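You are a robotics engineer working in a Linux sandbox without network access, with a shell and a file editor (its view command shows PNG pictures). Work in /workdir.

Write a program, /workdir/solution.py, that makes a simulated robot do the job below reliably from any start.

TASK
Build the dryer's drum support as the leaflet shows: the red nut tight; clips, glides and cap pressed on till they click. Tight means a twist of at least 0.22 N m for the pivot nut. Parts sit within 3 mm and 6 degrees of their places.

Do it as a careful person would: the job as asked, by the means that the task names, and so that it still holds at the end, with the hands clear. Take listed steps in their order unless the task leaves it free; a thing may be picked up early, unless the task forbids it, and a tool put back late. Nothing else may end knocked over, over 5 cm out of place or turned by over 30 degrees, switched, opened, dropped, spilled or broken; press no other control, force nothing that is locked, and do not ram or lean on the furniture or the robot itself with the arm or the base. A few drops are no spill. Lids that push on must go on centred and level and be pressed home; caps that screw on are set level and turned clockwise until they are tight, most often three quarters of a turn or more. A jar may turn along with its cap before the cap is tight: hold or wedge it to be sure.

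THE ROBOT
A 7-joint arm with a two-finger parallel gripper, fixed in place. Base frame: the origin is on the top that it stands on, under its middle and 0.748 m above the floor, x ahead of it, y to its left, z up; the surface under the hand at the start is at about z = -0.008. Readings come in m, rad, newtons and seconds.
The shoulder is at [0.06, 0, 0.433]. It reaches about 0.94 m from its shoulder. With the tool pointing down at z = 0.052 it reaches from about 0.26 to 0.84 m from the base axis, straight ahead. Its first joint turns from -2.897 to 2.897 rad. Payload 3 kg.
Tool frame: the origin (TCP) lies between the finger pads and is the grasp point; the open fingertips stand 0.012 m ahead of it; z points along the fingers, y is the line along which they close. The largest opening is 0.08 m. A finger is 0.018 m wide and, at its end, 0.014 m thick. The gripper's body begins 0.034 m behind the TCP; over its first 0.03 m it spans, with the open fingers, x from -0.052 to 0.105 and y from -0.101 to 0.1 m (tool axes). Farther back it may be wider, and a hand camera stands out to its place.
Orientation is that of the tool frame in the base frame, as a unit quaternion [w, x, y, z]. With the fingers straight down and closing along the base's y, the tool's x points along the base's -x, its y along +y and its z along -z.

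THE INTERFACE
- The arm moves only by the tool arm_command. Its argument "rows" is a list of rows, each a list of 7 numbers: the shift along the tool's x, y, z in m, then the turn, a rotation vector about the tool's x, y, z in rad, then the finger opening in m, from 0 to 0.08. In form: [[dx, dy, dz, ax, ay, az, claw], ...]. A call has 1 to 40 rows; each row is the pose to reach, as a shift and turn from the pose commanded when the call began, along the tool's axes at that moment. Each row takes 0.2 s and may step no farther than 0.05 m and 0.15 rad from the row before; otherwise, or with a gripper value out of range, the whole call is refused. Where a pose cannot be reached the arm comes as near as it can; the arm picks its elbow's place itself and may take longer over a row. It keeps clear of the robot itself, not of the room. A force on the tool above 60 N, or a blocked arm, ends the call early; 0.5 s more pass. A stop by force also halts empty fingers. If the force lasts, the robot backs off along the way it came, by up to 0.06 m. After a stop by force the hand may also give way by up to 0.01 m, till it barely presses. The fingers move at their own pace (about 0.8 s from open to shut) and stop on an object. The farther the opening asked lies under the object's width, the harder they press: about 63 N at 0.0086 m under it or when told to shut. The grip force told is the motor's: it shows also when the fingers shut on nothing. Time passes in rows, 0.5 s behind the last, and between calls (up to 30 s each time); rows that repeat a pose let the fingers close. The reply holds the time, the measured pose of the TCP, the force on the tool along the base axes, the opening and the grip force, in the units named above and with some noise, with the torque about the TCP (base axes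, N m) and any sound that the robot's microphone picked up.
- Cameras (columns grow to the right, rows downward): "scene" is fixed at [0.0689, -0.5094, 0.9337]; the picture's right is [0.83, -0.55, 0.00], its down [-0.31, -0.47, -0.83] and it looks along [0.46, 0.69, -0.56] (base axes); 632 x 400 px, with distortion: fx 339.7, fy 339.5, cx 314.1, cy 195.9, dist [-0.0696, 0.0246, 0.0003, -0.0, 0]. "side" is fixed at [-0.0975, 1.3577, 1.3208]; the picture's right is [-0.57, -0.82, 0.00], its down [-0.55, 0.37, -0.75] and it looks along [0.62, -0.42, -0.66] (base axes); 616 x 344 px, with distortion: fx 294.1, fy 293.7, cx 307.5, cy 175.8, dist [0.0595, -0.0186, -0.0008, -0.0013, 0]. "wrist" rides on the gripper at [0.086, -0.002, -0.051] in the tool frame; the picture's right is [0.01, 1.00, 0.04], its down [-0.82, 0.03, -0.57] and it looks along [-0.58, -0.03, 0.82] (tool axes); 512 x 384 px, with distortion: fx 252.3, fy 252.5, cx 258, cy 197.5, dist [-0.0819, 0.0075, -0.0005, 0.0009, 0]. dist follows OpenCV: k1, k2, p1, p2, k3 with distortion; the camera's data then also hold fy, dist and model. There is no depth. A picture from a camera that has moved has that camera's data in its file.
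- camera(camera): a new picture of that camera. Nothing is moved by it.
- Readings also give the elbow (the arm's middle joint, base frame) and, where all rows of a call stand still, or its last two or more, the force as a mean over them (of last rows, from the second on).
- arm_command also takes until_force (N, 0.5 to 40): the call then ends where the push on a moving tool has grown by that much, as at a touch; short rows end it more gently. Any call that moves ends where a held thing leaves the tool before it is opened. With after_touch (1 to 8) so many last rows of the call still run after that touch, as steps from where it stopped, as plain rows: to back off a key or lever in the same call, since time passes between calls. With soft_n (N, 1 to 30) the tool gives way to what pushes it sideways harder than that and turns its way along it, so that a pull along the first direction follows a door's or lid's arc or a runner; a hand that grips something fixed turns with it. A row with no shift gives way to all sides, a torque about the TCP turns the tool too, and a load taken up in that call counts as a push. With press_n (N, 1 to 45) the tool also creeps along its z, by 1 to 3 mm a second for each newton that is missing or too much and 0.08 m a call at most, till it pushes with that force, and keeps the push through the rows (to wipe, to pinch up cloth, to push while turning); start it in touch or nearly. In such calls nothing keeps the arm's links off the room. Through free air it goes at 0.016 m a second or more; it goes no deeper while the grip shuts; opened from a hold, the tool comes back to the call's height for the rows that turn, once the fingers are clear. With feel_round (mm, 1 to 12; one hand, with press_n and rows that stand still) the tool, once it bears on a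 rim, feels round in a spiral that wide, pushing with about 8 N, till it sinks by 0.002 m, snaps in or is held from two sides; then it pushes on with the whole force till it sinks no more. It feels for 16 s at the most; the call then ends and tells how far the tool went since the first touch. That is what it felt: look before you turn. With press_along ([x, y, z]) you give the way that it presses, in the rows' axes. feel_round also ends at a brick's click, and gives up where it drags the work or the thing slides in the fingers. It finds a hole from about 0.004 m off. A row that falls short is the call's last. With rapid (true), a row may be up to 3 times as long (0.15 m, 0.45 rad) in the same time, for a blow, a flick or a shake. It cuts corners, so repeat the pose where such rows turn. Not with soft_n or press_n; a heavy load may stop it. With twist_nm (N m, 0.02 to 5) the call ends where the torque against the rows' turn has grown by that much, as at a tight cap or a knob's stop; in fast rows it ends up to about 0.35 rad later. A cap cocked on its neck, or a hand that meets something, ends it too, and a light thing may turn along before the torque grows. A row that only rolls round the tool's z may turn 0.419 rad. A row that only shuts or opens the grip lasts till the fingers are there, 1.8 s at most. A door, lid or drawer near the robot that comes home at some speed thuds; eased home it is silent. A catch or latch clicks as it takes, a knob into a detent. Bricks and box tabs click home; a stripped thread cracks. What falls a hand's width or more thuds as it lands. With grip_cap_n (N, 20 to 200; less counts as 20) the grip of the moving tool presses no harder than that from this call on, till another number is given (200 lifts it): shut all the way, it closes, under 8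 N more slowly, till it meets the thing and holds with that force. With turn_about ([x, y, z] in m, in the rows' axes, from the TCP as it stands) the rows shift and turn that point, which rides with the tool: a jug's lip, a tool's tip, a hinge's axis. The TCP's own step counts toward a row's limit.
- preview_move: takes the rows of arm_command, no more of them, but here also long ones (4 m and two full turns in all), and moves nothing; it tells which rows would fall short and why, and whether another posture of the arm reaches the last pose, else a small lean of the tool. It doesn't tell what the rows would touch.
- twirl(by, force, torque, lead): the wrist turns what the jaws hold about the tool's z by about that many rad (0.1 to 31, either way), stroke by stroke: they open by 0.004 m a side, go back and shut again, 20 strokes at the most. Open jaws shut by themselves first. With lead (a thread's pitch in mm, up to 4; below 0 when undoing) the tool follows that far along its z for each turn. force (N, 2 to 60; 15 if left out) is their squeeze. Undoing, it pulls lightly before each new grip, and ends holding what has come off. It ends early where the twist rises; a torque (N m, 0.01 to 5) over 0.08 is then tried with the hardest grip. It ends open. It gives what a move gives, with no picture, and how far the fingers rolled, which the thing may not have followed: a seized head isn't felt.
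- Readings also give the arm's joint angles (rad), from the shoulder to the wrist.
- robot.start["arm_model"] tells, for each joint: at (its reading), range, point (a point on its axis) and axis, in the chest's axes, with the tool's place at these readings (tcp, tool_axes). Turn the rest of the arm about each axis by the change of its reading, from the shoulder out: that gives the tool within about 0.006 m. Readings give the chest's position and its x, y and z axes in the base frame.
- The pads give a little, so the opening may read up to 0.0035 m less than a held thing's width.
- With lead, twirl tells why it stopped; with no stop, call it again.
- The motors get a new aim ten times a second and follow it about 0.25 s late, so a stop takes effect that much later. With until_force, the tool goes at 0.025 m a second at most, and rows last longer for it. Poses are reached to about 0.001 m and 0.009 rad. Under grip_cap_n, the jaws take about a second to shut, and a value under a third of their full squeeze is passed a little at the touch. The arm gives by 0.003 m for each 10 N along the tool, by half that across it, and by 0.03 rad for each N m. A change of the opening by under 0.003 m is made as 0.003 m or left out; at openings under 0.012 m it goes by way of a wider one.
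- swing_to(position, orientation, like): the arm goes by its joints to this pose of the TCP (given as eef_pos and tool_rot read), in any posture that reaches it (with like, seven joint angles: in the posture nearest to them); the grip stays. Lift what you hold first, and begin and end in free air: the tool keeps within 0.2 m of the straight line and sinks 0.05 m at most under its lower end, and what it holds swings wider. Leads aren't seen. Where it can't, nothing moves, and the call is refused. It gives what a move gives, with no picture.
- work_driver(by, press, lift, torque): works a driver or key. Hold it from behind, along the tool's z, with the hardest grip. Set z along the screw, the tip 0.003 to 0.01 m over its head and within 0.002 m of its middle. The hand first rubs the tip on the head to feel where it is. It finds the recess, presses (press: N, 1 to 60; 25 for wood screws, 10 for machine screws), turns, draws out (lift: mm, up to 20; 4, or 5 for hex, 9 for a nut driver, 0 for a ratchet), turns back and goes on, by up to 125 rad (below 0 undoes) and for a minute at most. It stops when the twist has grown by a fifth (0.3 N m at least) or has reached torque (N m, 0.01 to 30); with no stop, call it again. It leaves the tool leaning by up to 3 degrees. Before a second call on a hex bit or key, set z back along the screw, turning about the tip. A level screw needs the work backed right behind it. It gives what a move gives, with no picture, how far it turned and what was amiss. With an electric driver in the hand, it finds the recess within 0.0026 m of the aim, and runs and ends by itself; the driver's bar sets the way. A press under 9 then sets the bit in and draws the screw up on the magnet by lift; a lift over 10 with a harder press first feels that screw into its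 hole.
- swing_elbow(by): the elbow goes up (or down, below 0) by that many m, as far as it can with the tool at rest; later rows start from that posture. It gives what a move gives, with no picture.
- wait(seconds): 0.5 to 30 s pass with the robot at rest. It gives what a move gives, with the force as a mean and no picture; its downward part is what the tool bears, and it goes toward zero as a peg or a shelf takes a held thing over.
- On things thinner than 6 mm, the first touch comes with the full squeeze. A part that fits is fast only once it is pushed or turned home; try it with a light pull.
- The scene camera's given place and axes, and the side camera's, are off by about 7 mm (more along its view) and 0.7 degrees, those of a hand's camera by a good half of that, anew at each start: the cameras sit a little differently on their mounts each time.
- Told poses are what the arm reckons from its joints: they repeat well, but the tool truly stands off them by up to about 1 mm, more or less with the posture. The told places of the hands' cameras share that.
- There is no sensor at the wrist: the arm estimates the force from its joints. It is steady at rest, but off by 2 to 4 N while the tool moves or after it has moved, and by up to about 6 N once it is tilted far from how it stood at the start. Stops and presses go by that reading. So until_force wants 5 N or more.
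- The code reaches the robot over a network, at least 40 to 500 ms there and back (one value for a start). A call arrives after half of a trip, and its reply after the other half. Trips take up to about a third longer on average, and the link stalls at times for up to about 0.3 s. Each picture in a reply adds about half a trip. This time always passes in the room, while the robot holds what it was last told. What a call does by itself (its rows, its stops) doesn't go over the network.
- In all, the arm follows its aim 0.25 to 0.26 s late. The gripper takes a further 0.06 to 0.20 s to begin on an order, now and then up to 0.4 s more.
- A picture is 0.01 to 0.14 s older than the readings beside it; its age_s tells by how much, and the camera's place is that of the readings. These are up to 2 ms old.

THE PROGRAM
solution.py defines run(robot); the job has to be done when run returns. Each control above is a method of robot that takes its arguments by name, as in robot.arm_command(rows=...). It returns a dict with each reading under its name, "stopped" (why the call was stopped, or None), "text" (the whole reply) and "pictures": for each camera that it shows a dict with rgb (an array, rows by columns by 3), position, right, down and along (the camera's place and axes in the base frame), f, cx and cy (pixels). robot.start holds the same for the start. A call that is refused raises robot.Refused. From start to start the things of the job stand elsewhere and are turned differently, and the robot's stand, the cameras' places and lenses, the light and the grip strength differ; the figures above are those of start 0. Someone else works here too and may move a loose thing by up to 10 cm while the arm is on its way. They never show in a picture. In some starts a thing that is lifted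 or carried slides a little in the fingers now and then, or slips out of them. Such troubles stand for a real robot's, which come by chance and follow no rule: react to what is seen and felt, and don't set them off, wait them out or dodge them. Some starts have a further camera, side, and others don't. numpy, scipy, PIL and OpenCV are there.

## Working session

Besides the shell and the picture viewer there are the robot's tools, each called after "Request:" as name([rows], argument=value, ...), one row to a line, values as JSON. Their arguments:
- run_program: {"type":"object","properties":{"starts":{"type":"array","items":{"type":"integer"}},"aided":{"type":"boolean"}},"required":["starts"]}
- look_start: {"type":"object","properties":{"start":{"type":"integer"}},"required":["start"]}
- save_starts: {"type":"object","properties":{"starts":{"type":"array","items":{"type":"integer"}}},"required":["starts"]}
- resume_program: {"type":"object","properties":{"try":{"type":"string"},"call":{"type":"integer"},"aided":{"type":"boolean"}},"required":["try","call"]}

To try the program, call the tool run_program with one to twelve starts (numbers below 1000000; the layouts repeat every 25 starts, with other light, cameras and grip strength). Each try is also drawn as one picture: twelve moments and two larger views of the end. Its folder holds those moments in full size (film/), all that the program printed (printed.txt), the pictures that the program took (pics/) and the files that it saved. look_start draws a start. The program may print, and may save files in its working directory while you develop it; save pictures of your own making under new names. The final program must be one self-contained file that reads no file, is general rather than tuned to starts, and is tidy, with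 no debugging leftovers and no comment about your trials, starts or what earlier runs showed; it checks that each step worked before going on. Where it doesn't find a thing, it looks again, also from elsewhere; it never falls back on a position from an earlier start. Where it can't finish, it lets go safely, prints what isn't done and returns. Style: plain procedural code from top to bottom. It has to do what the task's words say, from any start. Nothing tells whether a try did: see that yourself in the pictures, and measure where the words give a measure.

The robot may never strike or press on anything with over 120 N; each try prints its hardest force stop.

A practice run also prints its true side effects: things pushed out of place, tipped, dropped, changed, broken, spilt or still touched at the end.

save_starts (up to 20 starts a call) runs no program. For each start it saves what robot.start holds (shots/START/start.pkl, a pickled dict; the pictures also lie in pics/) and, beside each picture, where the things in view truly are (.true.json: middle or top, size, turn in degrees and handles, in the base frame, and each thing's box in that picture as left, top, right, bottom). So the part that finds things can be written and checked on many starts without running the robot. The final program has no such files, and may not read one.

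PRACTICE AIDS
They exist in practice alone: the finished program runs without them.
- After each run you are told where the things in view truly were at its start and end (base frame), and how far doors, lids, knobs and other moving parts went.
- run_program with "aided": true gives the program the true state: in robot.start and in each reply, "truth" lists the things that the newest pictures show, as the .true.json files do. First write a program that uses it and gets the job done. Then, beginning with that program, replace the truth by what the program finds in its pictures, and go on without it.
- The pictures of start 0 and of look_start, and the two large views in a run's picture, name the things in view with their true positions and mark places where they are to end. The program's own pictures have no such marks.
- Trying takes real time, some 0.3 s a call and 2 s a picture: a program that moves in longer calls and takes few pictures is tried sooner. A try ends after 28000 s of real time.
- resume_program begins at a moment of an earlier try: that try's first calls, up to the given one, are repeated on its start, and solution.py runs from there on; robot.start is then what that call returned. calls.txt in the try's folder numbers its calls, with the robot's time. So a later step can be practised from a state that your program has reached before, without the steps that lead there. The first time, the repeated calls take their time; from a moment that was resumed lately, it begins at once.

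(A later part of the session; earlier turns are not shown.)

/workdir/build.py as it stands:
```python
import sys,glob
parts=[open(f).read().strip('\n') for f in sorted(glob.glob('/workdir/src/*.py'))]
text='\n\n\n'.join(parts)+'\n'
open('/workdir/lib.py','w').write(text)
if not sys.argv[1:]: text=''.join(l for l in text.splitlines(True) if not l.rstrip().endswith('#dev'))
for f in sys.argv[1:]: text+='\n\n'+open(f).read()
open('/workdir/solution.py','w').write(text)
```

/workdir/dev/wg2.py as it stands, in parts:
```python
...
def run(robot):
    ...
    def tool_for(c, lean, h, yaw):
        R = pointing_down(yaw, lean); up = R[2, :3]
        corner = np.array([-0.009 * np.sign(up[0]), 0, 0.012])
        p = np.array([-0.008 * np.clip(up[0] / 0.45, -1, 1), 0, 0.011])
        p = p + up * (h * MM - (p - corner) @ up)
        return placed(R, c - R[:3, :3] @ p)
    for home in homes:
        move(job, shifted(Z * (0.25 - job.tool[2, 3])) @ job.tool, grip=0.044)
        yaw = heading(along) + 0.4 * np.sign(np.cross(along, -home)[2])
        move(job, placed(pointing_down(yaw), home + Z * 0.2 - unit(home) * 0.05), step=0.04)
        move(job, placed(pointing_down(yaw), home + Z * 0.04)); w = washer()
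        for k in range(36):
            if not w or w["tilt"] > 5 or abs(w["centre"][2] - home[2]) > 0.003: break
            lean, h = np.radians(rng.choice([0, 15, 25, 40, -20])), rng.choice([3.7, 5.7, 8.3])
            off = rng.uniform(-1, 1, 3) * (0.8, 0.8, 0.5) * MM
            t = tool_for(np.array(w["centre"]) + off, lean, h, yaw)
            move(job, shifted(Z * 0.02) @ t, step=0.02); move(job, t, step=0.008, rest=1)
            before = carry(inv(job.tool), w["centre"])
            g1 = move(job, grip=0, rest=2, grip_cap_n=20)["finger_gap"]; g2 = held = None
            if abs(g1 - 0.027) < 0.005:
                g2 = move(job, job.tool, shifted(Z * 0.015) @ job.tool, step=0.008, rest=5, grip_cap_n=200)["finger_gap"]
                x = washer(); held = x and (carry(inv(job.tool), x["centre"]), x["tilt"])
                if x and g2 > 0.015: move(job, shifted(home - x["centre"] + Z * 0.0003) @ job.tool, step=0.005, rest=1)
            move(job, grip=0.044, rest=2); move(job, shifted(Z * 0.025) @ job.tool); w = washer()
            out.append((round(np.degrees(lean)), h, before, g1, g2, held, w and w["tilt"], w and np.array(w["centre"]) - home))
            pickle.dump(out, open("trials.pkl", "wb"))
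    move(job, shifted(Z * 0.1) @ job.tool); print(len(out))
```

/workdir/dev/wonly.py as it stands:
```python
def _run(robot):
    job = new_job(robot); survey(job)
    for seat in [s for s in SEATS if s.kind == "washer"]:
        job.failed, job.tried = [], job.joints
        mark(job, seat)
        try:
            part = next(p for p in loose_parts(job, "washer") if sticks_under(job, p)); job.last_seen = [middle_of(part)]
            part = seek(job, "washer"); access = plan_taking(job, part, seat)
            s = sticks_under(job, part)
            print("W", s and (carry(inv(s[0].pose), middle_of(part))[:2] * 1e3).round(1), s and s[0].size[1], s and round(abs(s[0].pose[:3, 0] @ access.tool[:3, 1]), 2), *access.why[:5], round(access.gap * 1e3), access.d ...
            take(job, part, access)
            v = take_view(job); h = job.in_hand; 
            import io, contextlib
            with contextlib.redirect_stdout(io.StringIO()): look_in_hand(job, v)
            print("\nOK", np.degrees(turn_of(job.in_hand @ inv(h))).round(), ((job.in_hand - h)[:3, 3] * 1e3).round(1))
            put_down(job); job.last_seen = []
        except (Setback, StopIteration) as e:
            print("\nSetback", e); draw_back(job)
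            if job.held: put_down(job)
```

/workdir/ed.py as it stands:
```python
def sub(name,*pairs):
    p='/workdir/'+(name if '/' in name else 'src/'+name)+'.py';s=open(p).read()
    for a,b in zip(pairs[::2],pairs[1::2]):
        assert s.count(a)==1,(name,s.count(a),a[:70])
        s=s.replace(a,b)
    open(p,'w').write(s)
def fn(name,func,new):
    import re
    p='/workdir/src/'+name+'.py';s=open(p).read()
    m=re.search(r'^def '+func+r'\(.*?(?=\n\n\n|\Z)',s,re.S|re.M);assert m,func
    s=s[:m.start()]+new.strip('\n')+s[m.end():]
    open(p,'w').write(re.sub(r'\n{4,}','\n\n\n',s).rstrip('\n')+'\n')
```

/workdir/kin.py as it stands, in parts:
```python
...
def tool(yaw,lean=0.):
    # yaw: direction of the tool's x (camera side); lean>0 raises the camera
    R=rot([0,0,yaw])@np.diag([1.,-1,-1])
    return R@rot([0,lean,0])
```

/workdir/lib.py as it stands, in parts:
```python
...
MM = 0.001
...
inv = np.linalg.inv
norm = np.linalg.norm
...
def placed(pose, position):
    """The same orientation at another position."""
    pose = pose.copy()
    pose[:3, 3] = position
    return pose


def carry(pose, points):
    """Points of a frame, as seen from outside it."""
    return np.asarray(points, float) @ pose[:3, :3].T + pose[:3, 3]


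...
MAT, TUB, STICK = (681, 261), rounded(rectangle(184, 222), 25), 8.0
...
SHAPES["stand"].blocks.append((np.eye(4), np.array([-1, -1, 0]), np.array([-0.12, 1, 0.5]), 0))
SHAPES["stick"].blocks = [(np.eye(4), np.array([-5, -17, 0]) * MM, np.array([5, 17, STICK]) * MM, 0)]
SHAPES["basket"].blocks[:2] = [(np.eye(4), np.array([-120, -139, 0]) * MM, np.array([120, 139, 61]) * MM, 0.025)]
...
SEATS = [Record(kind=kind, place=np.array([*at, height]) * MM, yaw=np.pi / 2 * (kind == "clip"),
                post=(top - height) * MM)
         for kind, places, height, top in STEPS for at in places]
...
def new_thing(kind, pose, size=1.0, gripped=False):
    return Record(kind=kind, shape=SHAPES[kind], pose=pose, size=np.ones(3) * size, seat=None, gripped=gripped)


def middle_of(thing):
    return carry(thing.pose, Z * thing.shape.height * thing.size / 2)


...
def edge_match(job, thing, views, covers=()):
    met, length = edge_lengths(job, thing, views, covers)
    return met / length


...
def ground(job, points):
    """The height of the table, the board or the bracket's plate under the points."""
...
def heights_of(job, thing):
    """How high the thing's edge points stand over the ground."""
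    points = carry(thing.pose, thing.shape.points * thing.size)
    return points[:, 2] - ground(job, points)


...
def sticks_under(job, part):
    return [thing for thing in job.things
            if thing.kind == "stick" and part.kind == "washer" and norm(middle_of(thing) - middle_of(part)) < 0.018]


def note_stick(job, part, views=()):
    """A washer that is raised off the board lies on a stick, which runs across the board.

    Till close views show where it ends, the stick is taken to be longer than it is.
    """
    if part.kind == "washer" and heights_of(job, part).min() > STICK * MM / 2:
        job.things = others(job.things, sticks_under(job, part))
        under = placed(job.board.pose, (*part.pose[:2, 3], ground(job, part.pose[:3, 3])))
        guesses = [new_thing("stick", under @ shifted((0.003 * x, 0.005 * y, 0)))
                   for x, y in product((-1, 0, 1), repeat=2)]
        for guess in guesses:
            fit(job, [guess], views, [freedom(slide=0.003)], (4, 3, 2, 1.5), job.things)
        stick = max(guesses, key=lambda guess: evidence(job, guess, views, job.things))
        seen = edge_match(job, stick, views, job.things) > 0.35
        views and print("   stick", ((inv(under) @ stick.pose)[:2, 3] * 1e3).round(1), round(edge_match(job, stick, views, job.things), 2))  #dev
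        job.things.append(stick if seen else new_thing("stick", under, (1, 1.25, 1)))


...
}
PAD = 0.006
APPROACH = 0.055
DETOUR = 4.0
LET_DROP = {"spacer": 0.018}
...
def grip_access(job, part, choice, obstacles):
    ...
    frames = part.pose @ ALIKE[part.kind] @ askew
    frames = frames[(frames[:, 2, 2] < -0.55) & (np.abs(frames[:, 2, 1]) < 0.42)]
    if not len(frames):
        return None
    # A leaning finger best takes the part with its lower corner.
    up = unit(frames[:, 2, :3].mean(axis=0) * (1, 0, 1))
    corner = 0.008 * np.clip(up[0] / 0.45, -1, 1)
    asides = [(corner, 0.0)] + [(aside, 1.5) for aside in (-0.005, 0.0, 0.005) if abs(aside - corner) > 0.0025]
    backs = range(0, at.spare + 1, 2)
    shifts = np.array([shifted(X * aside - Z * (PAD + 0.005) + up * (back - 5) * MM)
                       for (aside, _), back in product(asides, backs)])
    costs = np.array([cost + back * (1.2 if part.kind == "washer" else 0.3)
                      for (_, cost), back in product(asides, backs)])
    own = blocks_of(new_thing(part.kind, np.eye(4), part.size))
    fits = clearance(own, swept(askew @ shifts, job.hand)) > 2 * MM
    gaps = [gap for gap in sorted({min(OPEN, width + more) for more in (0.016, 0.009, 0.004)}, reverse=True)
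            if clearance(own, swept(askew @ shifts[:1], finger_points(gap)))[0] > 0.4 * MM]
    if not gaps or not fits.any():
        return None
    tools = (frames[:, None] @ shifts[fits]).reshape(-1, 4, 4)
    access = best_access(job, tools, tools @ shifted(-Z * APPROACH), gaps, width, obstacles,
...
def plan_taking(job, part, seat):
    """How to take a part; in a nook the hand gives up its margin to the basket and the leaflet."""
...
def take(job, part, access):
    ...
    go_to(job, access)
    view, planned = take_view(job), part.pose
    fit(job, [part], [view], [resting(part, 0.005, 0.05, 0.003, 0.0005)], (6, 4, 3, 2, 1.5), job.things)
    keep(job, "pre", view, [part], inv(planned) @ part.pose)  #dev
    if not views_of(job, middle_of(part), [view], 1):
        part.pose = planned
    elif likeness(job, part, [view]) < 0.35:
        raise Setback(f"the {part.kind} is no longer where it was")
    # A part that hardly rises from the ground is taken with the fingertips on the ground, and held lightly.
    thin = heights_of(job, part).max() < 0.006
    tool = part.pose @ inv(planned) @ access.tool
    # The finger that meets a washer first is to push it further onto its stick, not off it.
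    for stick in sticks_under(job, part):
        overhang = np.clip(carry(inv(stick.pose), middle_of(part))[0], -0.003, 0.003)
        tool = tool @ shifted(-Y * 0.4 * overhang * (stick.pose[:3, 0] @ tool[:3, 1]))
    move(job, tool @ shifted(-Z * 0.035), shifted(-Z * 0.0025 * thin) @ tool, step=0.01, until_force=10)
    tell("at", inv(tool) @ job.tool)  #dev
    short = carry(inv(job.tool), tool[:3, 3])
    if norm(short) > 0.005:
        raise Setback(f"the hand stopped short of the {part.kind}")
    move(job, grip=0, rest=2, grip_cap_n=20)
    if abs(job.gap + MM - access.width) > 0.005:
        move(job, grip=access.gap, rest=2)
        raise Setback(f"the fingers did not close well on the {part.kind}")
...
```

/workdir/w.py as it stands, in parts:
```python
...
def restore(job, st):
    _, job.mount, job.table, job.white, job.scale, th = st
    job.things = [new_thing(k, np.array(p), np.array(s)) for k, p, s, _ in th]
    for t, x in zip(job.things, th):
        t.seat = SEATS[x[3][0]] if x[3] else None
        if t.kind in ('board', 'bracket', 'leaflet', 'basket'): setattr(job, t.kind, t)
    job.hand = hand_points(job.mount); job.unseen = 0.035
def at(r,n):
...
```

View /workdir/v/c.png

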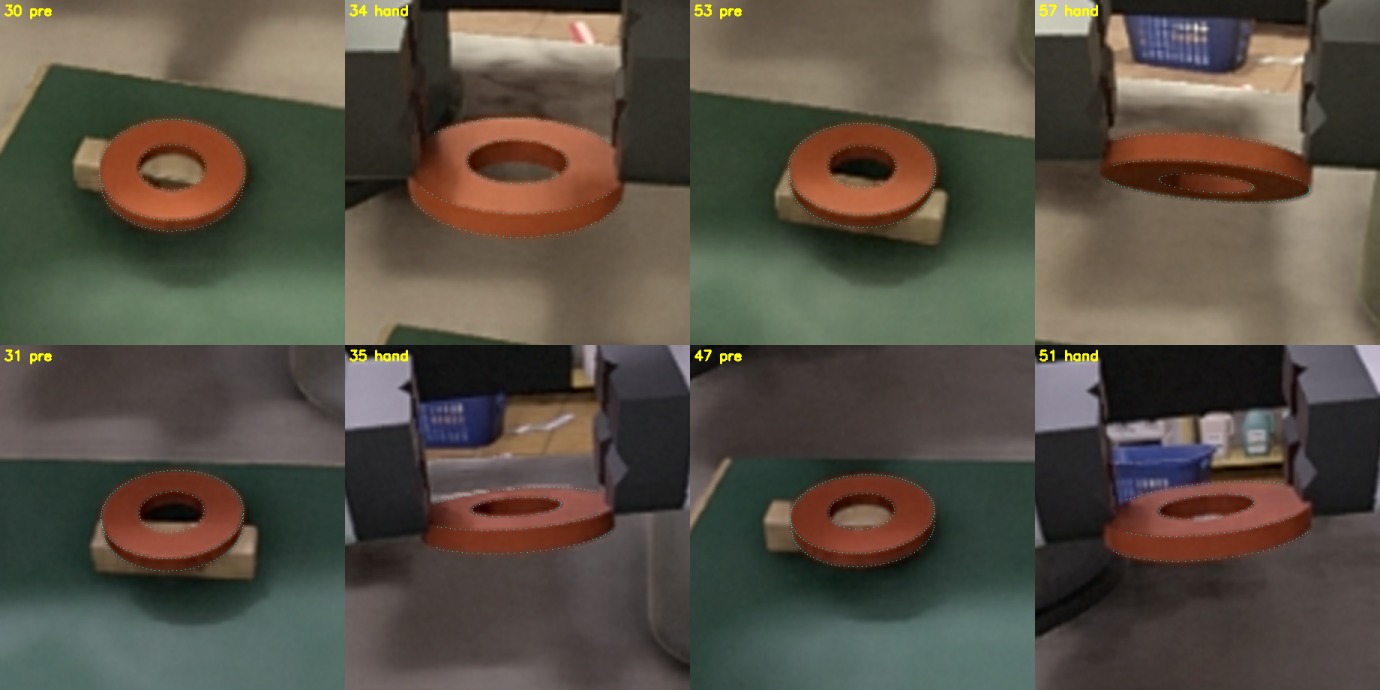

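```bash
cd /workdir && cat > r4.py <<'E'
from w import *
import glob,time,io,contextlib
seen=set()
D=sorted(glob.glob('/workdir/runs/0[123]?_*/close.pkl'))[::-1]
for d in D:
    d=os.path.dirname(d); lay=int(d.split('start')[-1])%25
    if lay in seen or lay%2!=int(sys.argv[1]): continue
    C=[c for c in pickle.load(open(d+'/close.pkl','rb')) if c[1]=='washer']; done=[]
    for st,kind,spot,vs,pose in C:
        try:
            job,view,log=at(d,st[0]); restore(job,st)
        except Exception as e: continue
        w=new_thing('washer',pose,job.scale)
        if not .004<heights_of(job,w).min()<.012 or any(norm(p-pose[:3,3])<.02 for p in done): continue
        done.append(pose[:3,3]); seen.add(lay)
        V=[view(n) for n,g in vs]; job.things.append(w)
        with contextlib.redirect_stdout(io.StringIO()): note_stick(job,w,V)
        s=sticks_under(job,w)[0]
        seat=next(x for x in SEATS if x.kind=='washer' and not any(t.seat is x for t in job.things))
        t=time.process_time()
        try:
            a=plan_taking(job,w,seat); print(lay,pose[:2,3].round(2),(carry(inv(s.pose),middle_of(w))[:2]*1e3).round(1),round(s.size[1],2),'across',round(abs(s.pose[:3,0]@a.tool[:3,1]),2),*a.why[:3],(carry(inv(a.tool),middle_of(w))[::2]*1e3).round(1),*a.why[4:],round(time.process_time()-t,1))
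        except Setback as e: print(d,e)
E
cat both.sh; (python3 -W ignore r4.py 0 > o0.txt & python3 -W ignore r4.py 1 > o1.txt; wait); sort -n o0.txt o1.txt
```

```text
export OMP_NUM_THREADS=1 OPENBLAS_NUM_THREADS=1
python3 $1 100 101 102 103 104 105 106 107 > /tmp/a 2>&1 & python3 $1 109 110 112 113 114 119 120 121 > /tmp/b 2>&1; wait; cat /tmp/a /tmp/b
0 [0.18 0.13] [ 0.4 -4.3] 1.0 across 0.56 45 0 0 [-6.  9.] room 6 0.7 0.1 2.6
0 [0.19 0.2 ] [0.8 3.1] 1.0 across 0.55 40 0 0 [-6.2  8.9] room 11 0.2 0.1 2.1
1 [0.81 0.29] [ 2.4 -1. ] 1.0 across 0.78 -20 0 0 [5.2 8.5] room 10 0.3 0.0 1.0
1 [0.81 0.35] [ 1.8 -3. ] 1.0 across 0.58 -25 0 0 [6.4 8.6] room 12 0.7 0.1 1.3
2 [0.56 0.51] [-2.9 -5.3] 1.0 across 1.0 0 0 0 [-0.   8.4] room 15 0.1 0.1 0.4
2 [0.61 0.47] [2.2 2.5] 1.0 across 0.94 0 0 0 [0.  8.4] room 15 0.1 0.1 0.2
3 [0.16 0.18] [0.4 1.1] 1.0 across 0.42 45 0 0 [-6.2  9.2] room 4 1.8 0.1 2.4
3 [0.16 0.24] [0.3 4.2] 1.0 across 0.36 40 0 0 [-6.4  9.1] room 10 0.4 0.1 2.5
4 [0.18 0.15] [-3.3 -3.2] 1.0 across 0.23 35 0 0 [-6.5  8.9] room 15 0.3 0.1 1.8
4 [0.2  0.21] [-2.   0.4] 1.0 across 0.68 -20 0 0 [5.2 8.6] room 7 0.7 0.1 1.8
5 [0.56 0.17] [-1.6 -0.1] 1.0 across 0.91 0 0 0 [0.  8.3] room 15 0.0 0.7 1.2
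5 [0.59 0.11] [-0.9  5. ] 1.0 across 0.77 0 0 0 [0.  8.3] room 15 0.0 0.0 0.2
6 [ 0.79 -0.18] [2.  2.8] 1.0 across 0.96 0 0 0 [0.  8.2] room 15 0.0 0.0 0.3
6 [ 0.83 -0.13] [-1.6  1.6] 1.0 across 0.97 -5 0 0 [1.3 8.2] room 15 0.5 0.1 0.8
7 [0.77 0.37] [-1.2  4.2] 1.0 across 0.51 35 0 0 [-6.3  8.6] room 6 0.7 0.1 2.1
7 [0.77 0.44] [1.2 1.3] 1.0 across 0.71 -25 0 0 [6.3 8.4] room 5 1.3 0.1 1.6
8 [0.72 0.38] [ 0.2 -5.1] 1.0 across 0.86 0 0 0 [0.  8.2] room 14 0.2 0.0 0.2
8 [0.73 0.43] [-2.7 -0.1] 1.0 across 0.97 -15 0 0 [3.9 8.3] room 15 0.4 0.1 1.1
9 [0.08 0.29] [0.5 1.4] 1.0 across 1.0 5 0 0 [-1.3  8.3] room 6 1.3 0.1 1.4
9 [0.1  0.23] [2.8 2.2] 1.0 across 0.97 30 0 0 [-6.6  8.6] room 11 0.3 0.1 1.6
10 [0.17 0.15] [ 3.5 -1.9] 1.0 across 0.65 50 0 0 [-5.9  9.2] room 3 2.9 0.1 2.1
10 [0.18 0.22] [-1.5  4.3] 1.0 across 0.65 40 0 0 [-6.2  8.9] room 6 0.8 0.2 2.6
11 [0.21 0.06] [ 2.5 -4.2] 1.0 across 0.7 35 0 0 [-6.3  8.6] room 8 0.5 0.1 1.8
11 [0.23 0.12] [ 0.3 -3.3] 1.0 across 0.49 35 0 0 [-7.5 10.3] room 10 2.8 0.1 2.6
12 [0.67 0.58] [5.9 1. ] 1.0 across 0.02 35 0 0 [-6.5  8.9] room 15 1.0 0.1 1.7
12 [0.69 0.51] [0.  3.5] 1.0 across 0.52 -20 0 0 [5.2 8.6] room 11 0.3 0.0 0.8
13 [0.79 0.19] [3.4 4.9] 1.0 across 0.95 0 0 0 [-0.   8.4] room 13 0.0 0.0 0.2
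13 [0.8  0.26] [-0.1 -2.7] 1.0 across 0.75 -10 0 0 [2.6 8.4] room 14 0.1 0.1 0.8
14 [0.23 0.03] [1.4 1.4] 1.0 across 0.93 -5 0 0 [1.3 8.3] room 12 0.7 0.1 1.1
14 [0.27 0.07] [-0.8 -0.9] 1.0 across 0.92 0 0 0 [-0.   8.3] room 14 0.7 0.1 1.1
15 [0.81 0.16] [0.8 0.1] 1.0 across 0.88 0 0 0 [-0.   8.4] room 15 0.1 0.0 0.2
15 [0.82 0.22] [-2.2 -3.4] 1.0 across 0.85 -15 0 0 [3.9 8.5] room 15 0.2 0.1 0.9
16 [0.2  0.02] [-2.6 -0.2] 1.0 across 0.83 -15 0 0 [3.9 8.4] room 11 0.7 0.1 1.5
16 [0.25 0.06] [-0.7 -1. ] 1.0 across 0.65 -30 0 0 [6.6 8.7] room 9 0.4 0.1 2.7
17 [0.16 0.17] [-2.1 -4.1] 1.0 across 0.6 50 0 0 [-7.4 10.5] room 4 3.4 0.1 2.7
17 [0.17 0.23] [ 0.8 -0.5] 1.0 across 0.6 30 0 0 [-6.6  8.5] room 11 0.3 0.1 2.0
18 [0.83 0.23] [0.5 0.9] 1.0 across 0.65 -25 0 0 [6.3 8.4] room 10 0.2 0.1 1.4
18 [0.84 0.28] [2.4 4.7] 1.0 across 0.64 25 0 0 [-6.3  8.4] room 15 0.5 0.1 1.4
19 [0.67 0.18] [2.8 2.1] 1.0 across 0.97 0 0 0 [-0.   8.2] room 15 0.0 0.0 0.2
19 [0.71 0.13] [-3.5  2.7] 1.0 across 0.97 0 0 0 [-0.   8.2] room 15 0.1 0.0 0.2
20 [0.2  0.14] [4.  3.7] 1.0 across 0.21 -20 0 0 [ 5.8 10.3] room 10 3.1 0.1 2.4
20 [0.21 0.2 ] [-3.6 -0.9] 1.0 across 0.21 -15 0 0 [ 4.9 12.2] room 14 5.2 0.1 3.9
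21 [0.2  0.13] [-2.6 -0.1] 1.0 across 0.65 45 0 0 [-6.  9.] room 8 0.5 0.1 2.4
21 [0.21 0.19] [-2.1  0.7] 1.0 across 0.65 45 0 0 [-6.  9.] room 7 0.6 0.2 2.7
22 [0.77 0.28] [-1.5 -3.3] 1.0 across 0.99 0 0 0 [0.  8.5] room 15 0.3 0.0 0.3
22 [0.78 0.34] [-2.8 -1.2] 1.0 across 0.8 -15 0 0 [3.9 8.6] room 15 0.2 0.1 0.9
23 [0.16 0.14] [ 0.8 -1.8] 1.0 across 0.12 40 0 0 [-8.9 12.1] room 11 5.2 0.1 5.1
23 [0.16 0.2 ] [ 1.1 -0. ] 1.0 across 0.6 50 0 0 [-7.5 10.6] room 4 3.4 0.2 2.8
24 [0.15 0.24] [-0.4 -1.1] 1.0 across 0.45 45 0 0 [-6.1  9.1] room 7 0.6 0.1 3.3
24 [0.16 0.18] [1.3 2.7] 1.0 across 0.66 45 0 0 [-6.1  9.1] room 5 0.8 0.1 2.4
```

```bash
cd /workdir && cat x7.py && sed -e 's/rng.choice(\[3.7, 5.7, 8.3\])/rng.choice([1.2, 2.2]) + 0/' dev/wg2.py > dev/wg3.py && python3 - <<'E'
from ed import *
sub('dev/wg3','''        p = p + up * (h * MM - (p - corner) @ up)
''','''        p = p + up * (2.7 - h) * MM
''','''rng.choice([0, 15, 25, 40, -20])), rng.choice([1.2, 2.2]) + 0''','''rng.choice([0, 20, 40, -20])), rng.choice([2, 3]); cap = int(rng.choice([20, 200]))''',
'rest=5, grip_cap_n=200)','rest=5, grip_cap_n=cap)','(round(np.degrees(lean)), h,','(round(np.degrees(lean)), (h, cap),','(0.8, 0.8, 0.5)','(0.7, 0.7, 0.3)')
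E
python3 build.py dev/wg3.py
```

```text
import pickle,glob,numpy as np,collections,sys
S=collections.defaultdict(list)
for f in sorted(glob.glob(f'runs/{sys.argv[1]}_*/trials.pkl')):
    for k,(lean,h,b,g1,g2,held,tilt,d) in enumerate(pickle.load(open(f,'rb'))):
        bad=g2 is None or g2<.02
        S[lean,h].append((bad,g1*1e3,held[1] if held else np.nan,bool(tilt and tilt>5)))
        if bad or tilt is None or tilt>5: print(f[9:17],k,lean,h,(b*1e3).round(1),g1,g2,held and held[1],tilt)
for key in sorted(S):
    a=np.array(S[key],float); ok=a[a[:,0]==0]
    print(*key,'n',len(a),'bad',int(a[:,0].sum()),'gap %.1f'%ok[:,1].mean(),'tilt %.1f max %.0f'%(np.nanmean(ok[:,2]),np.nanmax(ok[:,2])))
```

Request:
run_program(starts=[5,105,130,19,2], aided=true)

```text
start 5: the program ran to its end; ended at 564 s after 450 calls; force stops 0; side effects: none; picture: runs/036_start5/film.png
truly, at the start (base frame, m): drum support bracket middle [0.328, -0.039, 0.044], turned -145.0 degrees; idler arm middle [0.483, -0.136, 0.029], turned 127.0 degrees; idler pulley middle [0.293, -0.211, 0.02], turned -110.0 degrees; brass spacer middle [0.731, 0.018, 0.006], turned -68.0 degrees; drum roller middle [0.56, -0.087, 0.024], turned 33.0 degrees; fiber washer middle [0.594, 0.113, 0.019], turned -138.0 degrees; brass spacer middle [0.686, 0.08, 0.006], turned -165.0 degrees; drum roller middle [0.524, 0.072, 0.024], turned -106.0 degrees; fiber washer middle [0.557, 0.168, 0.019], turned -115.0 degrees; pivot nut middle [0.155, -0.202, 0.018], turned 88.0 degrees; axle cap middle [0.211, -0.203, 0.017], turned -126.0 degrees; triangle clip middle [0.15, -0.398, 0.004], turned -134.0 degrees; drum glide middle [0.059, -0.27, 0.008], turned -61.0 degrees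; triangle clip middle [0.207, -0.268, 0.014], turned 140.0 degrees; drum glide middle [0.073, -0.209, 0.018], turned 56.0 degrees; drum support leaflet middle [0.603, -0.327, 0.132], turned -145.0 degrees
truly, at the end (base frame, m): drum support bracket middle [0.328, -0.039, 0.044], turned -145.0 degrees; idler arm middle [0.483, -0.136, 0.029], turned 127.0 degrees; idler pulley middle [0.293, -0.211, 0.02], turned -110.0 degrees; brass spacer middle [0.731, 0.018, 0.006], turned -68.0 degrees; drum roller middle [0.56, -0.087, 0.024], turned 33.0 degrees; fiber washer middle [0.594, 0.113, 0.019], turned -145.0 degrees; brass spacer middle [0.686, 0.08, 0.006], turned -165.0 degrees; drum roller middle [0.524, 0.072, 0.024], turned -106.0 degrees; fiber washer middle [0.558, 0.168, 0.019], turned -98.0 degrees; pivot nut middle [0.155, -0.202, 0.018], turned 88.0 degrees; axle cap middle [0.211, -0.203, 0.017], turned -126.0 degrees; triangle clip middle [0.15, -0.398, 0.004], turned -134.0 degrees; drum glide middle [0.059, -0.27, 0.008], turned -61.0 degrees; triangle clip middle [0.207, -0.268, 0.014], turned 140.0 degrees; drum glide middle [0.073, -0.209, 0.018], turned 56.0 degrees; orange t-shirt middle [0.839, 0.104, 0.035], its own corners (two of the hem, then the upper outer ends) [[0.777, 0.055, 0.005], [0.831, 0.103, 0.005], [0.936, 0.052, 0.005], [0.75, 0.136, 0.005]], the middle of its top edge [0.921, 0.134, 0.008], 20% lying open
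49

start 105: the program ran to its end; ended at 522 s after 342 calls; force stops 0; side effects: none; picture: runs/036_start105/film.png
truly, at the start (base frame, m): drum support bracket middle [0.328, -0.039, 0.044], turned -145.0 degrees; idler arm middle [0.483, -0.136, 0.029], turned 127.0 degrees; idler pulley middle [0.293, -0.211, 0.02], turned -110.0 degrees; brass spacer middle [0.731, 0.018, 0.006], turned -68.0 degrees; drum roller middle [0.56, -0.087, 0.024], turned 33.0 degrees; fiber washer middle [0.594, 0.113, 0.019], turned -138.0 degrees; brass spacer middle [0.686, 0.08, 0.006], turned -165.0 degrees; drum roller middle [0.524, 0.072, 0.024], turned -106.0 degrees; fiber washer middle [0.557, 0.168, 0.019], turned -115.0 degrees; pivot nut middle [0.155, -0.202, 0.018], turned 88.0 degrees; triangle clip middle [0.15, -0.398, 0.004], turned -134.0 degrees; drum glide middle [0.063, -0.274, 0.008], turned -57.0 degrees; triangle clip middle [0.207, -0.268, 0.014], turned 140.0 degrees; drum support leaflet middle [0.603, -0.327, 0.132], turned -145.0 degrees; green work board middle [0.367, -0.081, 0.009], turned -145.0 degrees
truly, at the end (base frame, m): drum support bracket middle [0.328, -0.039, 0.044], turned -145.0 degrees; idler arm middle [0.483, -0.136, 0.029], turned 127.0 degrees; idler pulley middle [0.293, -0.211, 0.02], turned -110.0 degrees; drum roller middle [0.56, -0.087, 0.024], turned 33.0 degrees; fiber washer middle [0.595, 0.113, 0.019], turned -145.0 degrees; brass spacer middle [0.686, 0.08, 0.006], turned -165.0 degrees; drum roller middle [0.524, 0.072, 0.024], turned -106.0 degrees; fiber washer middle [0.56, 0.17, 0.017], turned -112.0 degrees; pivot nut middle [0.155, -0.202, 0.018], turned 88.0 degrees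; triangle clip middle [0.15, -0.398, 0.004], turned -134.0 degrees; drum glide middle [0.063, -0.274, 0.008], turned -57.0 degrees; triangle clip middle [0.207, -0.268, 0.014], turned 140.0 degrees; orange t-shirt middle [0.839, 0.104, 0.035], its own corners (two of the hem, then the upper outer ends) [[0.777, 0.055, 0.005], [0.831, 0.103, 0.005], [0.936, 0.052, 0.005], [0.75, 0.136, 0.005]], the middle of its top edge [0.921, 0.134, 0.008], 20% lying open; wash basin middle [0.842, 0.095, 0.028], turned -55.0 degrees; green work board middle [0.367, -0.081, 0.009], turned -145.0 degrees
37

start 130: the program ran to its end; ended at 599 s after 495 calls; force stops 0; side effects: none; picture: runs/036_start130/film.png
truly, at the start (base frame, m): drum support bracket middle [0.328, -0.039, 0.044], turned -145.0 degrees; idler arm middle [0.483, -0.136, 0.029], turned 127.0 degrees; idler pulley middle [0.293, -0.211, 0.02], turned -110.0 degrees; brass spacer middle [0.731, 0.018, 0.006], turned -68.0 degrees; drum roller middle [0.56, -0.087, 0.024], turned 33.0 degrees; fiber washer middle [0.594, 0.113, 0.019], turned -138.0 degrees; brass spacer middle [0.686, 0.08, 0.006], turned -165.0 degrees; drum roller middle [0.524, 0.072, 0.024], turned -106.0 degrees; fiber washer middle [0.557, 0.168, 0.019], turned -115.0 degrees; pivot nut middle [0.155, -0.202, 0.018], turned 88.0 degrees; axle cap middle [0.211, -0.203, 0.017], turned -126.0 degrees; triangle clip middle [0.207, -0.268, 0.014], turned 140.0 degrees; green work board middle [0.367, -0.081, 0.009], turned -145.0 degrees
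truly, at the end (base frame, m): drum support bracket middle [0.328, -0.039, 0.044], turned -145.0 degrees; idler arm middle [0.483, -0.136, 0.029], turned 127.0 degrees; idler pulley middle [0.293, -0.211, 0.02], turned -110.0 degrees; drum roller middle [0.56, -0.087, 0.024], turned 33.0 degrees; fiber washer middle [0.594, 0.113, 0.019], turned -146.0 degrees; drum roller middle [0.524, 0.072, 0.024], turned -106.0 degrees; fiber washer middle [0.558, 0.169, 0.019], turned -95.0 degrees; pivot nut middle [0.155, -0.202, 0.018], turned 88.0 degrees; axle cap middle [0.211, -0.203, 0.017], turned -126.0 degrees; drum glide middle [0.056, -0.276, 0.008], turned -59.0 degrees; triangle clip middle [0.207, -0.268, 0.014], turned 140.0 degrees; orange t-shirt middle [0.839, 0.104, 0.035], its own corners (two of the hem, then the upper outer ends) [[0.777, 0.055, 0.005], [0.831, 0.103, 0.005], [0.936, 0.052, 0.005], [0.75, 0.136, 0.005]], the middle of its top edge [0.921, 0.134, 0.008], 20% lying open; wash basin middle [0.842, 0.095, 0.028], turned -55.0 degrees; green work board middle [0.367, -0.081, 0.009], turned -145.0 degrees; brown carton front bottom flap middle [0.612, 0.242, -0.214], turned to 0.0 degrees (shut 90.0, open 0.0); brown carton left bottom flap middle [0.638, 0.266, -0.207], turned to 0.0 degrees (shut 90.0, open 0.0)
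truly, parts that move: brown carton front bottom flap turns from 90 (shut) to 0 (open) degrees: 0 at the start, 0 to 0 on the way, 0 at the end; brown carton left wall turns from 90 (shut) to 0 (open) degrees: 2 at the start, 2 to 2 on the way, 2 at the end; brown carton left bottom flap turns from 90 (shut) to 0 (open) degrees: 0 at the start, 0 to 0 on the way, 0 at the end; brown carton left top flap turns from 90 (shut) to 0 (open) degrees: 0 at the start, 0 to 0 on the way, 0 at the end
54

start 19: the program ran to its end; ended at 218 s after 168 calls; force stops 0; side effects: none; picture: runs/036_start19/film.png
truly, at the start (base frame, m): drum support bracket middle [0.432, -0.027, 0.043], turned -145.0 degrees; idler arm middle [0.538, -0.135, 0.028], turned 81.0 degrees; idler pulley middle [0.369, -0.266, 0.02], turned 161.0 degrees; brass spacer middle [0.836, -0.01, 0.005], turned -31.0 degrees; drum roller middle [0.646, -0.069, 0.024], turned 145.0 degrees; fiber washer middle [0.706, 0.131, 0.018], turned 7.0 degrees; brass spacer middle [0.742, 0.06, 0.015], turned -167.0 degrees; drum roller middle [0.564, 0.164, 0.024], turned -15.0 degrees; fiber washer middle [0.667, 0.184, 0.018], turned 47.0 degrees; pivot nut middle [0.292, -0.184, 0.017], turned 64.0 degrees; axle cap middle [0.133, -0.143, 0.017], turned 130.0 degrees; triangle clip middle [0.262, -0.319, 0.014], turned -89.0 degrees; drum glide middle [0.229, -0.115, 0.018], turned -50.0 degrees; triangle clip middle [0.231, -0.226, 0.014], turned 14.0 degrees; drum glide middle [0.197, -0.032, 0.008], turned -129.0 degrees; green work board middle [0.46, -0.056, 0.008], turned -149.0 degrees
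truly, at the end (base frame, m): drum support bracket middle [0.432, -0.027, 0.043], turned -145.0 degrees; idler arm middle [0.538, -0.135, 0.028], turned 81.0 degrees; idler pulley middle [0.369, -0.266, 0.02], turned 161.0 degrees; brass spacer middle [0.836, -0.01, 0.005], turned -31.0 degrees; drum roller middle [0.646, -0.069, 0.024], turned 145.0 degrees; fiber washer middle [0.707, 0.132, 0.018], turned -14.0 degrees; brass spacer middle [0.742, 0.06, 0.015], turned -167.0 degrees; drum roller middle [0.564, 0.164, 0.024], turned -15.0 degrees; fiber washer middle [0.66, 0.176, 0.015], turned 36.0 degrees; pivot nut middle [0.292, -0.184, 0.017], turned 64.0 degrees; axle cap middle [0.133, -0.143, 0.017], turned 130.0 degrees; triangle clip middle [0.262, -0.319, 0.014], turned -89.0 degrees; drum glide middle [0.229, -0.115, 0.018], turned -50.0 degrees; triangle clip middle [0.231, -0.226, 0.014], turned 14.0 degrees; drum glide middle [0.197, -0.032, 0.008], turned -129.0 degrees; orange t-shirt middle [0.947, 0.097, 0.036], its own corners (two of the hem, then the upper outer ends) [[0.881, 0.052, 0.005], [0.939, 0.096, 0.005], [1.04, 0.038, 0.005], [0.86, 0.134, 0.005]], the middle of its top edge [1.031, 0.121, 0.009], 21% lying open
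18

start 2: the program ran to its end; ended at 409 s after 321 calls; force stops 0; side effects: none; picture: runs/036_start2/film.png
truly, at the start (base frame, m): drum support bracket middle [0.424, 0.238, 0.037], turned -125.0 degrees; idler arm middle [0.596, 0.186, 0.021], turned 56.0 degrees; idler pulley middle [0.515, 0.022, 0.007], turned 43.0 degrees; brass spacer middle [0.587, 0.4, 0.006], turned -127.0 degrees; drum roller middle [0.649, 0.305, 0.016], turned 119.0 degrees; fiber washer middle [0.608, 0.469, 0.01], turned 81.0 degrees; brass spacer middle [0.708, 0.47, -0.003], turned 108.0 degrees; drum roller middle [0.458, 0.5, 0.006], turned -116.0 degrees; fiber washer middle [0.556, 0.513, 0.01], turned -128.0 degrees; pivot nut middle [0.303, 0.025, 0.009], turned -8.0 degrees; axle cap middle [0.183, 0.094, -0.001], turned -132.0 degrees; triangle clip middle [0.209, -0.071, -0.005], turned 59.0 degrees; drum glide middle [0.252, 0.039, 0.009], turned 104.0 degrees; triangle clip middle [0.364, -0.173, -0.005], turned 13.0 degrees; drum glide middle [0.193, 0.161, 0.0], turned -105.0 degrees; drum support leaflet middle [0.694, -0.051, 0.123], turned -126.0 degrees
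truly, at the end (base frame, m): drum support bracket middle [0.424, 0.238, 0.037], turned -125.0 degrees; idler arm middle [0.596, 0.186, 0.021], turned 56.0 degrees; idler pulley middle [0.515, 0.022, 0.007], turned 43.0 degrees; brass spacer middle [0.587, 0.401, 0.006], turned -127.0 degrees; drum roller middle [0.649, 0.305, 0.016], turned 119.0 degrees; fiber washer middle [0.603, 0.457, 0.006], turned 88.0 degrees; brass spacer middle [0.708, 0.47, -0.003], turned 108.0 degrees; drum roller middle [0.458, 0.5, 0.006], turned -116.0 degrees; fiber washer middle [0.555, 0.513, 0.01], turned -130.0 degrees; pivot nut middle [0.303, 0.025, 0.009], turned -8.0 degrees; axle cap middle [0.183, 0.094, -0.001], turned -132.0 degrees; triangle clip middle [0.209, -0.071, -0.005], turned 59.0 degrees; drum glide middle [0.252, 0.039, 0.009], turned 104.0 degrees; triangle clip middle [0.364, -0.173, -0.005], turned 13.0 degrees; drum glide middle [0.193, 0.161, 0.0], turned -105.0 degrees; orange t-shirt middle [0.845, 0.544, 0.026], its own corners (two of the hem, then the upper outer ends) [[0.803, 0.477, -0.004], [0.838, 0.541, -0.004], [0.954, 0.528, -0.005], [0.751, 0.544, -0.005]], the middle of its top edge [0.913, 0.6, -0.001], 20% lying open
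truly, parts that move: brown carton left wall turns from 90 (shut) to 0 (open) degrees: 2 at the start, 2 to 2 on the way, 2 at the end; brown carton left bottom flap turns from 90 (shut) to 0 (open) degrees: 0 at the start, 0 to 0 on the way, 0 at the end
37
```

```bash
cd /workdir && python3 -W ignore x7.py 036
```

```text
start105 36 20 (np.int64(3), 20) [-6.   0.4 11.4] 0.0262 0.0262 0 30
start130 53 40 (np.int64(3), 20) [-8.1 -0.4 12. ] 0.0245 0.0245 0 35
start19/ 9 0 (np.int64(3), 200) [ 0.1  1.2 11.5] 0.0241 0.0237 0 36
start19/ 17 -20 (np.int64(3), 20) [ 5.4  1.  11.3] 0.005 None None 20
start2/t 0 -20 (np.int64(3), 200) [ 4.6 -0.6 11.7] 0.0 None None 17
start2/t 14 40 (np.int64(3), 200) [-19.7   0.9  26.6] 0.0 None None 0
start2/t 16 40 (np.int64(3), 200) [-20.2   1.9  26.5] 0.0 None None 0
start2/t 17 40 (np.int64(3), 20) [-27.1   4.3  34. ] 0.0 None None 0
start2/t 18 40 (np.int64(2), 200) [-31.1   5.1  36.9] 0.0 None None 0
start2/t 22 40 (np.int64(2), 20) [-19.2   1.6  26.1] 0.0 None None 0
start2/t 23 40 (np.int64(2), 20) [-27.    3.3  32.6] 0.0 None None 0
start5/t 48 0 (np.int64(3), 20) [-0.   0.4 11.8] 0.0248 0.0248 1 26
-20 (np.int64(2), 20) n 13 bad 0 gap 24.8 tilt 0.2 max 2
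-20 (np.int64(2), 200) n 13 bad 0 gap 24.9 tilt 0.2 max 1
-20 (np.int64(3), 20) n 16 bad 1 gap 24.8 tilt 0.5 max 6
-20 (np.int64(3), 200) n 18 bad 1 gap 25.0 tilt 0.1 max 1
0 (np.int64(2), 20) n 12 bad 0 gap 25.2 tilt 0.0 max 0
0 (np.int64(2), 200) n 12 bad 0 gap 25.0 tilt 0.0 max 0
0 (np.int64(3), 20) n 12 bad 0 gap 24.9 tilt 0.2 max 1
0 (np.int64(3), 200) n 10 bad 0 gap 24.7 tilt 0.3 max 1
20 (np.int64(2), 20) n 8 bad 0 gap 24.9 tilt 0.1 max 1
20 (np.int64(2), 200) n 9 bad 0 gap 25.0 tilt 0.1 max 1
20 (np.int64(3), 20) n 17 bad 0 gap 24.9 tilt 0.2 max 1
20 (np.int64(3), 200) n 15 bad 0 gap 25.0 tilt 0.2 max 1
40 (np.int64(2), 20) n 6 bad 2 gap 24.5 tilt 0.0 max 0
40 (np.int64(2), 200) n 8 bad 1 gap 24.7 tilt 0.1 max 1
40 (np.int64(3), 20) n 17 bad 1 gap 24.4 tilt 0.1 max 1
40 (np.int64(3), 200) n 9 bad 2 gap 24.5 tilt 0.1 max 1
```

```bash
cd /workdir; cat > e1.py <<'E'
from ed import *
sub('60_plan','''    backs = range(0, at.spare + 1, 2)
''','''    thin = part.shape.height < THIN
    backs = range(0, at.spare + 1, 1 if thin else 2)
''','''    costs = np.array([cost + back * (1.2 if part.kind == "washer" else 0.3)
                      for (_, cost), back in product(asides, backs)])''','''    costs = np.array([cost + 0.3 * back ** (2 if thin else 1) for (_, cost), back in product(asides, backs)])''',
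'''PAD = 0.006
''','''PAD = 0.006
THIN = 0.006
''')
sub('70_handle','''    thin = heights_of(job, part).max() < 0.006
    tool = part.pose @ inv(planned) @ access.tool
''','''    tool = part.pose @ inv(planned) @ access.tool
''','''    # A part that hardly rises from the ground is taken with the fingertips on the ground, and held lightly.
''','','''overhang * (stick.pose[:3, 0] @ tool[:3, 1]))
''','''overhang * np.sign(stick.pose[:3, 0] @ tool[:3, 1]))
    # A part that hardly rises from the ground is taken with the fingertips on the ground, and held lightly.
    thin = heights_of(job, part).max() < THIN
''','0.0025 * thin','0.002 * thin')
sub('55_parts','''        under = placed(job.board.pose, (*part.pose[:2, 3], ground(job, part.pose[:3, 3])))
''','''        under = placed(job.board.pose, part.pose[:3, 3] - Z * STICK * MM)
''','''        seen = edge_match(job, stick, views, job.things) > 0.35
''','''        seen = edge_match(job, stick, views, job.things) > 0.35 and abs((inv(under) @ stick.pose)[0, 3]) < 0.0045
''')
sub('31_models','np.array([-5, -17, 0]) * MM, np.array([5, 17, STICK])','np.array([-4.5, -17, 0]) * MM, np.array([4.5, 17, STICK])')
E
python3 e1.py; python3 build.py dev/log.py dev/wonly.py; export OMP_NUM_THREADS=1 OPENBLAS_NUM_THREADS=1; (python3 -W ignore r4.py 0 > o0.txt & python3 -W ignore r4.py 1 > o1.txt; wait); sort -n o0.txt o1.txt
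```

```text
0 [0.18 0.13] [ 0.1 -4.2] 1.0 across 0.56 45 0 0 [-6.  9.] room 6 0.7 0.1 3.6
0 [0.19 0.2 ] [0.6 3.1] 1.0 across 0.55 40 0 0 [-6.2  8.9] room 11 0.2 0.1 3.0
1 [0.81 0.29] [ 2.5 -1. ] 1.0 across 0.78 -20 0 0 [5.2 8.5] room 10 0.3 0.0 1.3
1 [0.81 0.35] [ 1.6 -3.1] 1.0 across 0.58 -25 0 0 [6.4 8.6] room 12 0.7 0.1 1.8
2 [0.56 0.51] [-2.6 -2.5] 1.0 across 1.0 0 0 0 [-0.   8.4] room 15 0.1 0.1 0.5
2 [0.61 0.47] [2.6 2.4] 1.0 across 0.94 0 0 0 [0.  8.4] room 15 0.1 0.1 0.3
3 [0.16 0.18] [-0.3  1.1] 1.0 across 0.35 45 0 0 [-6.2  9.2] room 8 0.5 0.1 3.4
3 [0.16 0.24] [0.2 4. ] 1.0 across 0.36 40 0 0 [-6.4  9.1] room 10 0.4 0.1 3.8
4 [0.18 0.15] [-3.4 -3.2] 1.0 across 0.23 35 0 0 [-6.5  8.9] room 15 0.3 0.1 2.7
4 [0.2  0.21] [-2.   0.5] 1.0 across 0.68 30 0 0 [-6.7  8.8] room 10 0.3 0.1 2.6
5 [0.56 0.17] [-2.2 -0.1] 1.0 across 0.91 0 0 0 [0.  8.3] room 15 0.0 0.7 1.5
5 [0.59 0.11] [-1.3  5. ] 1.0 across 0.77 0 0 0 [0.  8.3] room 15 0.0 0.0 0.4
6 [ 0.79 -0.18] [2.  2.9] 1.0 across 0.96 0 0 0 [0.  8.2] room 15 0.0 0.0 0.4
6 [ 0.83 -0.13] [-1.8  1.7] 1.0 across 0.97 -5 0 0 [1.3 8.2] room 15 0.5 0.1 1.2
7 [0.77 0.37] [-1.6  3.7] 1.0 across 0.49 35 0 0 [-6.9  9.5] room 15 0.6 0.1 2.5
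7 [0.77 0.44] [0.3 0.5] 1.0 across 0.51 35 0 0 [-6.9  9.5] room 12 0.6 0.1 2.1
8 [0.72 0.38] [ 0.1 -5. ] 1.0 across 0.86 0 0 0 [0.  8.2] room 14 0.2 0.0 0.4
8 [0.73 0.43] [-2.9  0.2] 1.0 across 0.97 -15 0 0 [3.9 8.3] room 15 0.4 0.1 1.5
9 [0.08 0.29] [0.3 1. ] 1.0 across 1.0 5 0 0 [-1.3  8.3] room 6 1.3 0.1 2.0
9 [0.1  0.23] [2.7 2.2] 1.0 across 0.97 30 0 0 [-6.6  8.6] room 11 0.3 0.1 2.5
10 [0.17 0.15] [ 3.2 -1.9] 1.0 across 0.65 50 0 0 [-6.7  9.9] room 3 3.7 0.1 4.7
10 [0.18 0.22] [-1.6  4.1] 1.0 across 0.65 40 0 0 [-6.2  8.9] room 6 0.8 0.2 3.7
11 [0.21 0.06] [ 2.4 -4.1] 1.0 across 0.7 35 0 0 [-6.3  8.6] room 8 0.5 0.1 2.7
11 [0.23 0.12] [-0.5 -3.3] 1.0 across 0.49 35 0 0 [-6.9  9.5] room 9 0.8 0.1 3.9
12 [0.67 0.58] [-0. -0.] 1.25 across 0.51 40 0 0 [-6.4  9.1] room 15 0.4 0.1 2.3
12 [0.69 0.51] [-0.4  3.3] 1.0 across 0.52 -20 0 0 [5.6 9.6] room 12 0.5 0.0 1.4
13 [0.79 0.19] [1.8 2.5] 1.0 across 0.95 0 0 0 [-0.   8.4] room 13 0.0 0.0 0.4
13 [0.8  0.26] [-0.2 -2.8] 1.0 across 0.75 -10 0 0 [2.6 8.4] room 14 0.1 0.1 1.2
14 [0.23 0.03] [1.2 1.1] 1.0 across 0.8 -5 0 0 [1.3 8.3] room 13 0.7 0.1 1.6
14 [0.27 0.07] [-0.9 -1.1] 1.0 across 0.92 0 0 0 [-0.   8.3] room 14 0.7 0.1 1.8
15 [0.81 0.16] [0.7 0.3] 1.0 across 0.88 0 0 0 [-0.   8.4] room 15 0.1 0.0 0.4
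15 [0.82 0.22] [-2.3 -3.4] 1.0 across 0.68 -10 0 0 [2.6 8.4] room 15 0.3 0.1 0.8
16 [0.2  0.02] [-2.8 -0.3] 1.0 across 0.83 -15 0 0 [4.2 9.4] room 11 1.0 0.1 2.6
16 [0.25 0.06] [-0.7 -1.1] 1.0 across 0.65 -30 0 0 [6.6 8.7] room 9 0.4 0.1 3.8
17 [0.16 0.17] [-3.2 -4. ] 1.0 across 0.79 50 0 0 [-6.6  9.8] room 3 3.7 0.1 4.5
17 [0.17 0.23] [-0.1 -0.6] 1.0 across 0.6 30 0 0 [-6.6  8.5] room 11 0.3 0.1 2.9
18 [0.83 0.23] [0.4 0.8] 1.0 across 0.65 -15 0 0 [4.1 9.2] room 11 0.5 0.1 1.3
18 [0.84 0.28] [2.1 4.8] 1.0 across 0.64 25 0 0 [-6.3  8.4] room 15 0.5 0.1 1.9
19 [0.67 0.18] [2.6 2.1] 1.0 across 0.97 0 0 0 [-0.   8.2] room 15 0.0 0.0 0.4
19 [0.71 0.13] [-2.9  2.5] 1.0 across 0.97 0 0 0 [-0.   8.2] room 15 0.1 0.0 0.3
20 [0.2  0.14] [3.8 3.4] 1.0 across 0.67 35 0 0 [-6.4  8.7] room 10 0.3 0.1 2.8
20 [0.21 0.2 ] [-3.5 -0.8] 1.0 across 0.21 0 0 0 [ 0.  11.2] room 5 4.1 0.0 4.2
21 [0.2  0.13] [-2.5 -0.1] 1.0 across 0.65 45 0 0 [-6.  9.] room 8 0.5 0.1 3.3
21 [0.21 0.19] [-2.   0.7] 1.0 across 0.65 45 0 0 [-6.  9.] room 7 0.6 0.2 4.0
22 [0.77 0.28] [-1.7 -3.7] 1.0 across 0.99 0 0 0 [0.  8.5] room 15 0.3 0.0 0.4
22 [0.78 0.34] [-2.9 -1.2] 1.0 across 0.8 -15 0 0 [3.9 8.6] room 15 0.2 0.1 1.2
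23 [0.16 0.14] [ 1.4 -1.8] 1.0 across 0.12 40 0 0 [-8.3 11.3] room 10 3.2 0.1 3.6
23 [0.16 0.2 ] [2.2 0. ] 1.0 across 0.6 50 0 0 [-7.5 10.6] room 4 2.2 0.2 3.6
24 [0.15 0.24] [-0.5 -1.3] 1.0 across 0.45 45 0 0 [-6.1  9.1] room 7 0.6 0.1 4.9
24 [0.16 0.18] [0.6 2.5] 1.0 across 0.45 45 0 0 [-6.1  9.1] room 5 0.8 0.1 4.0
```

```bash
cd /workdir && python3 build.py dev/log.py && python3 -c "import solution"
```

```text
(no output)
```

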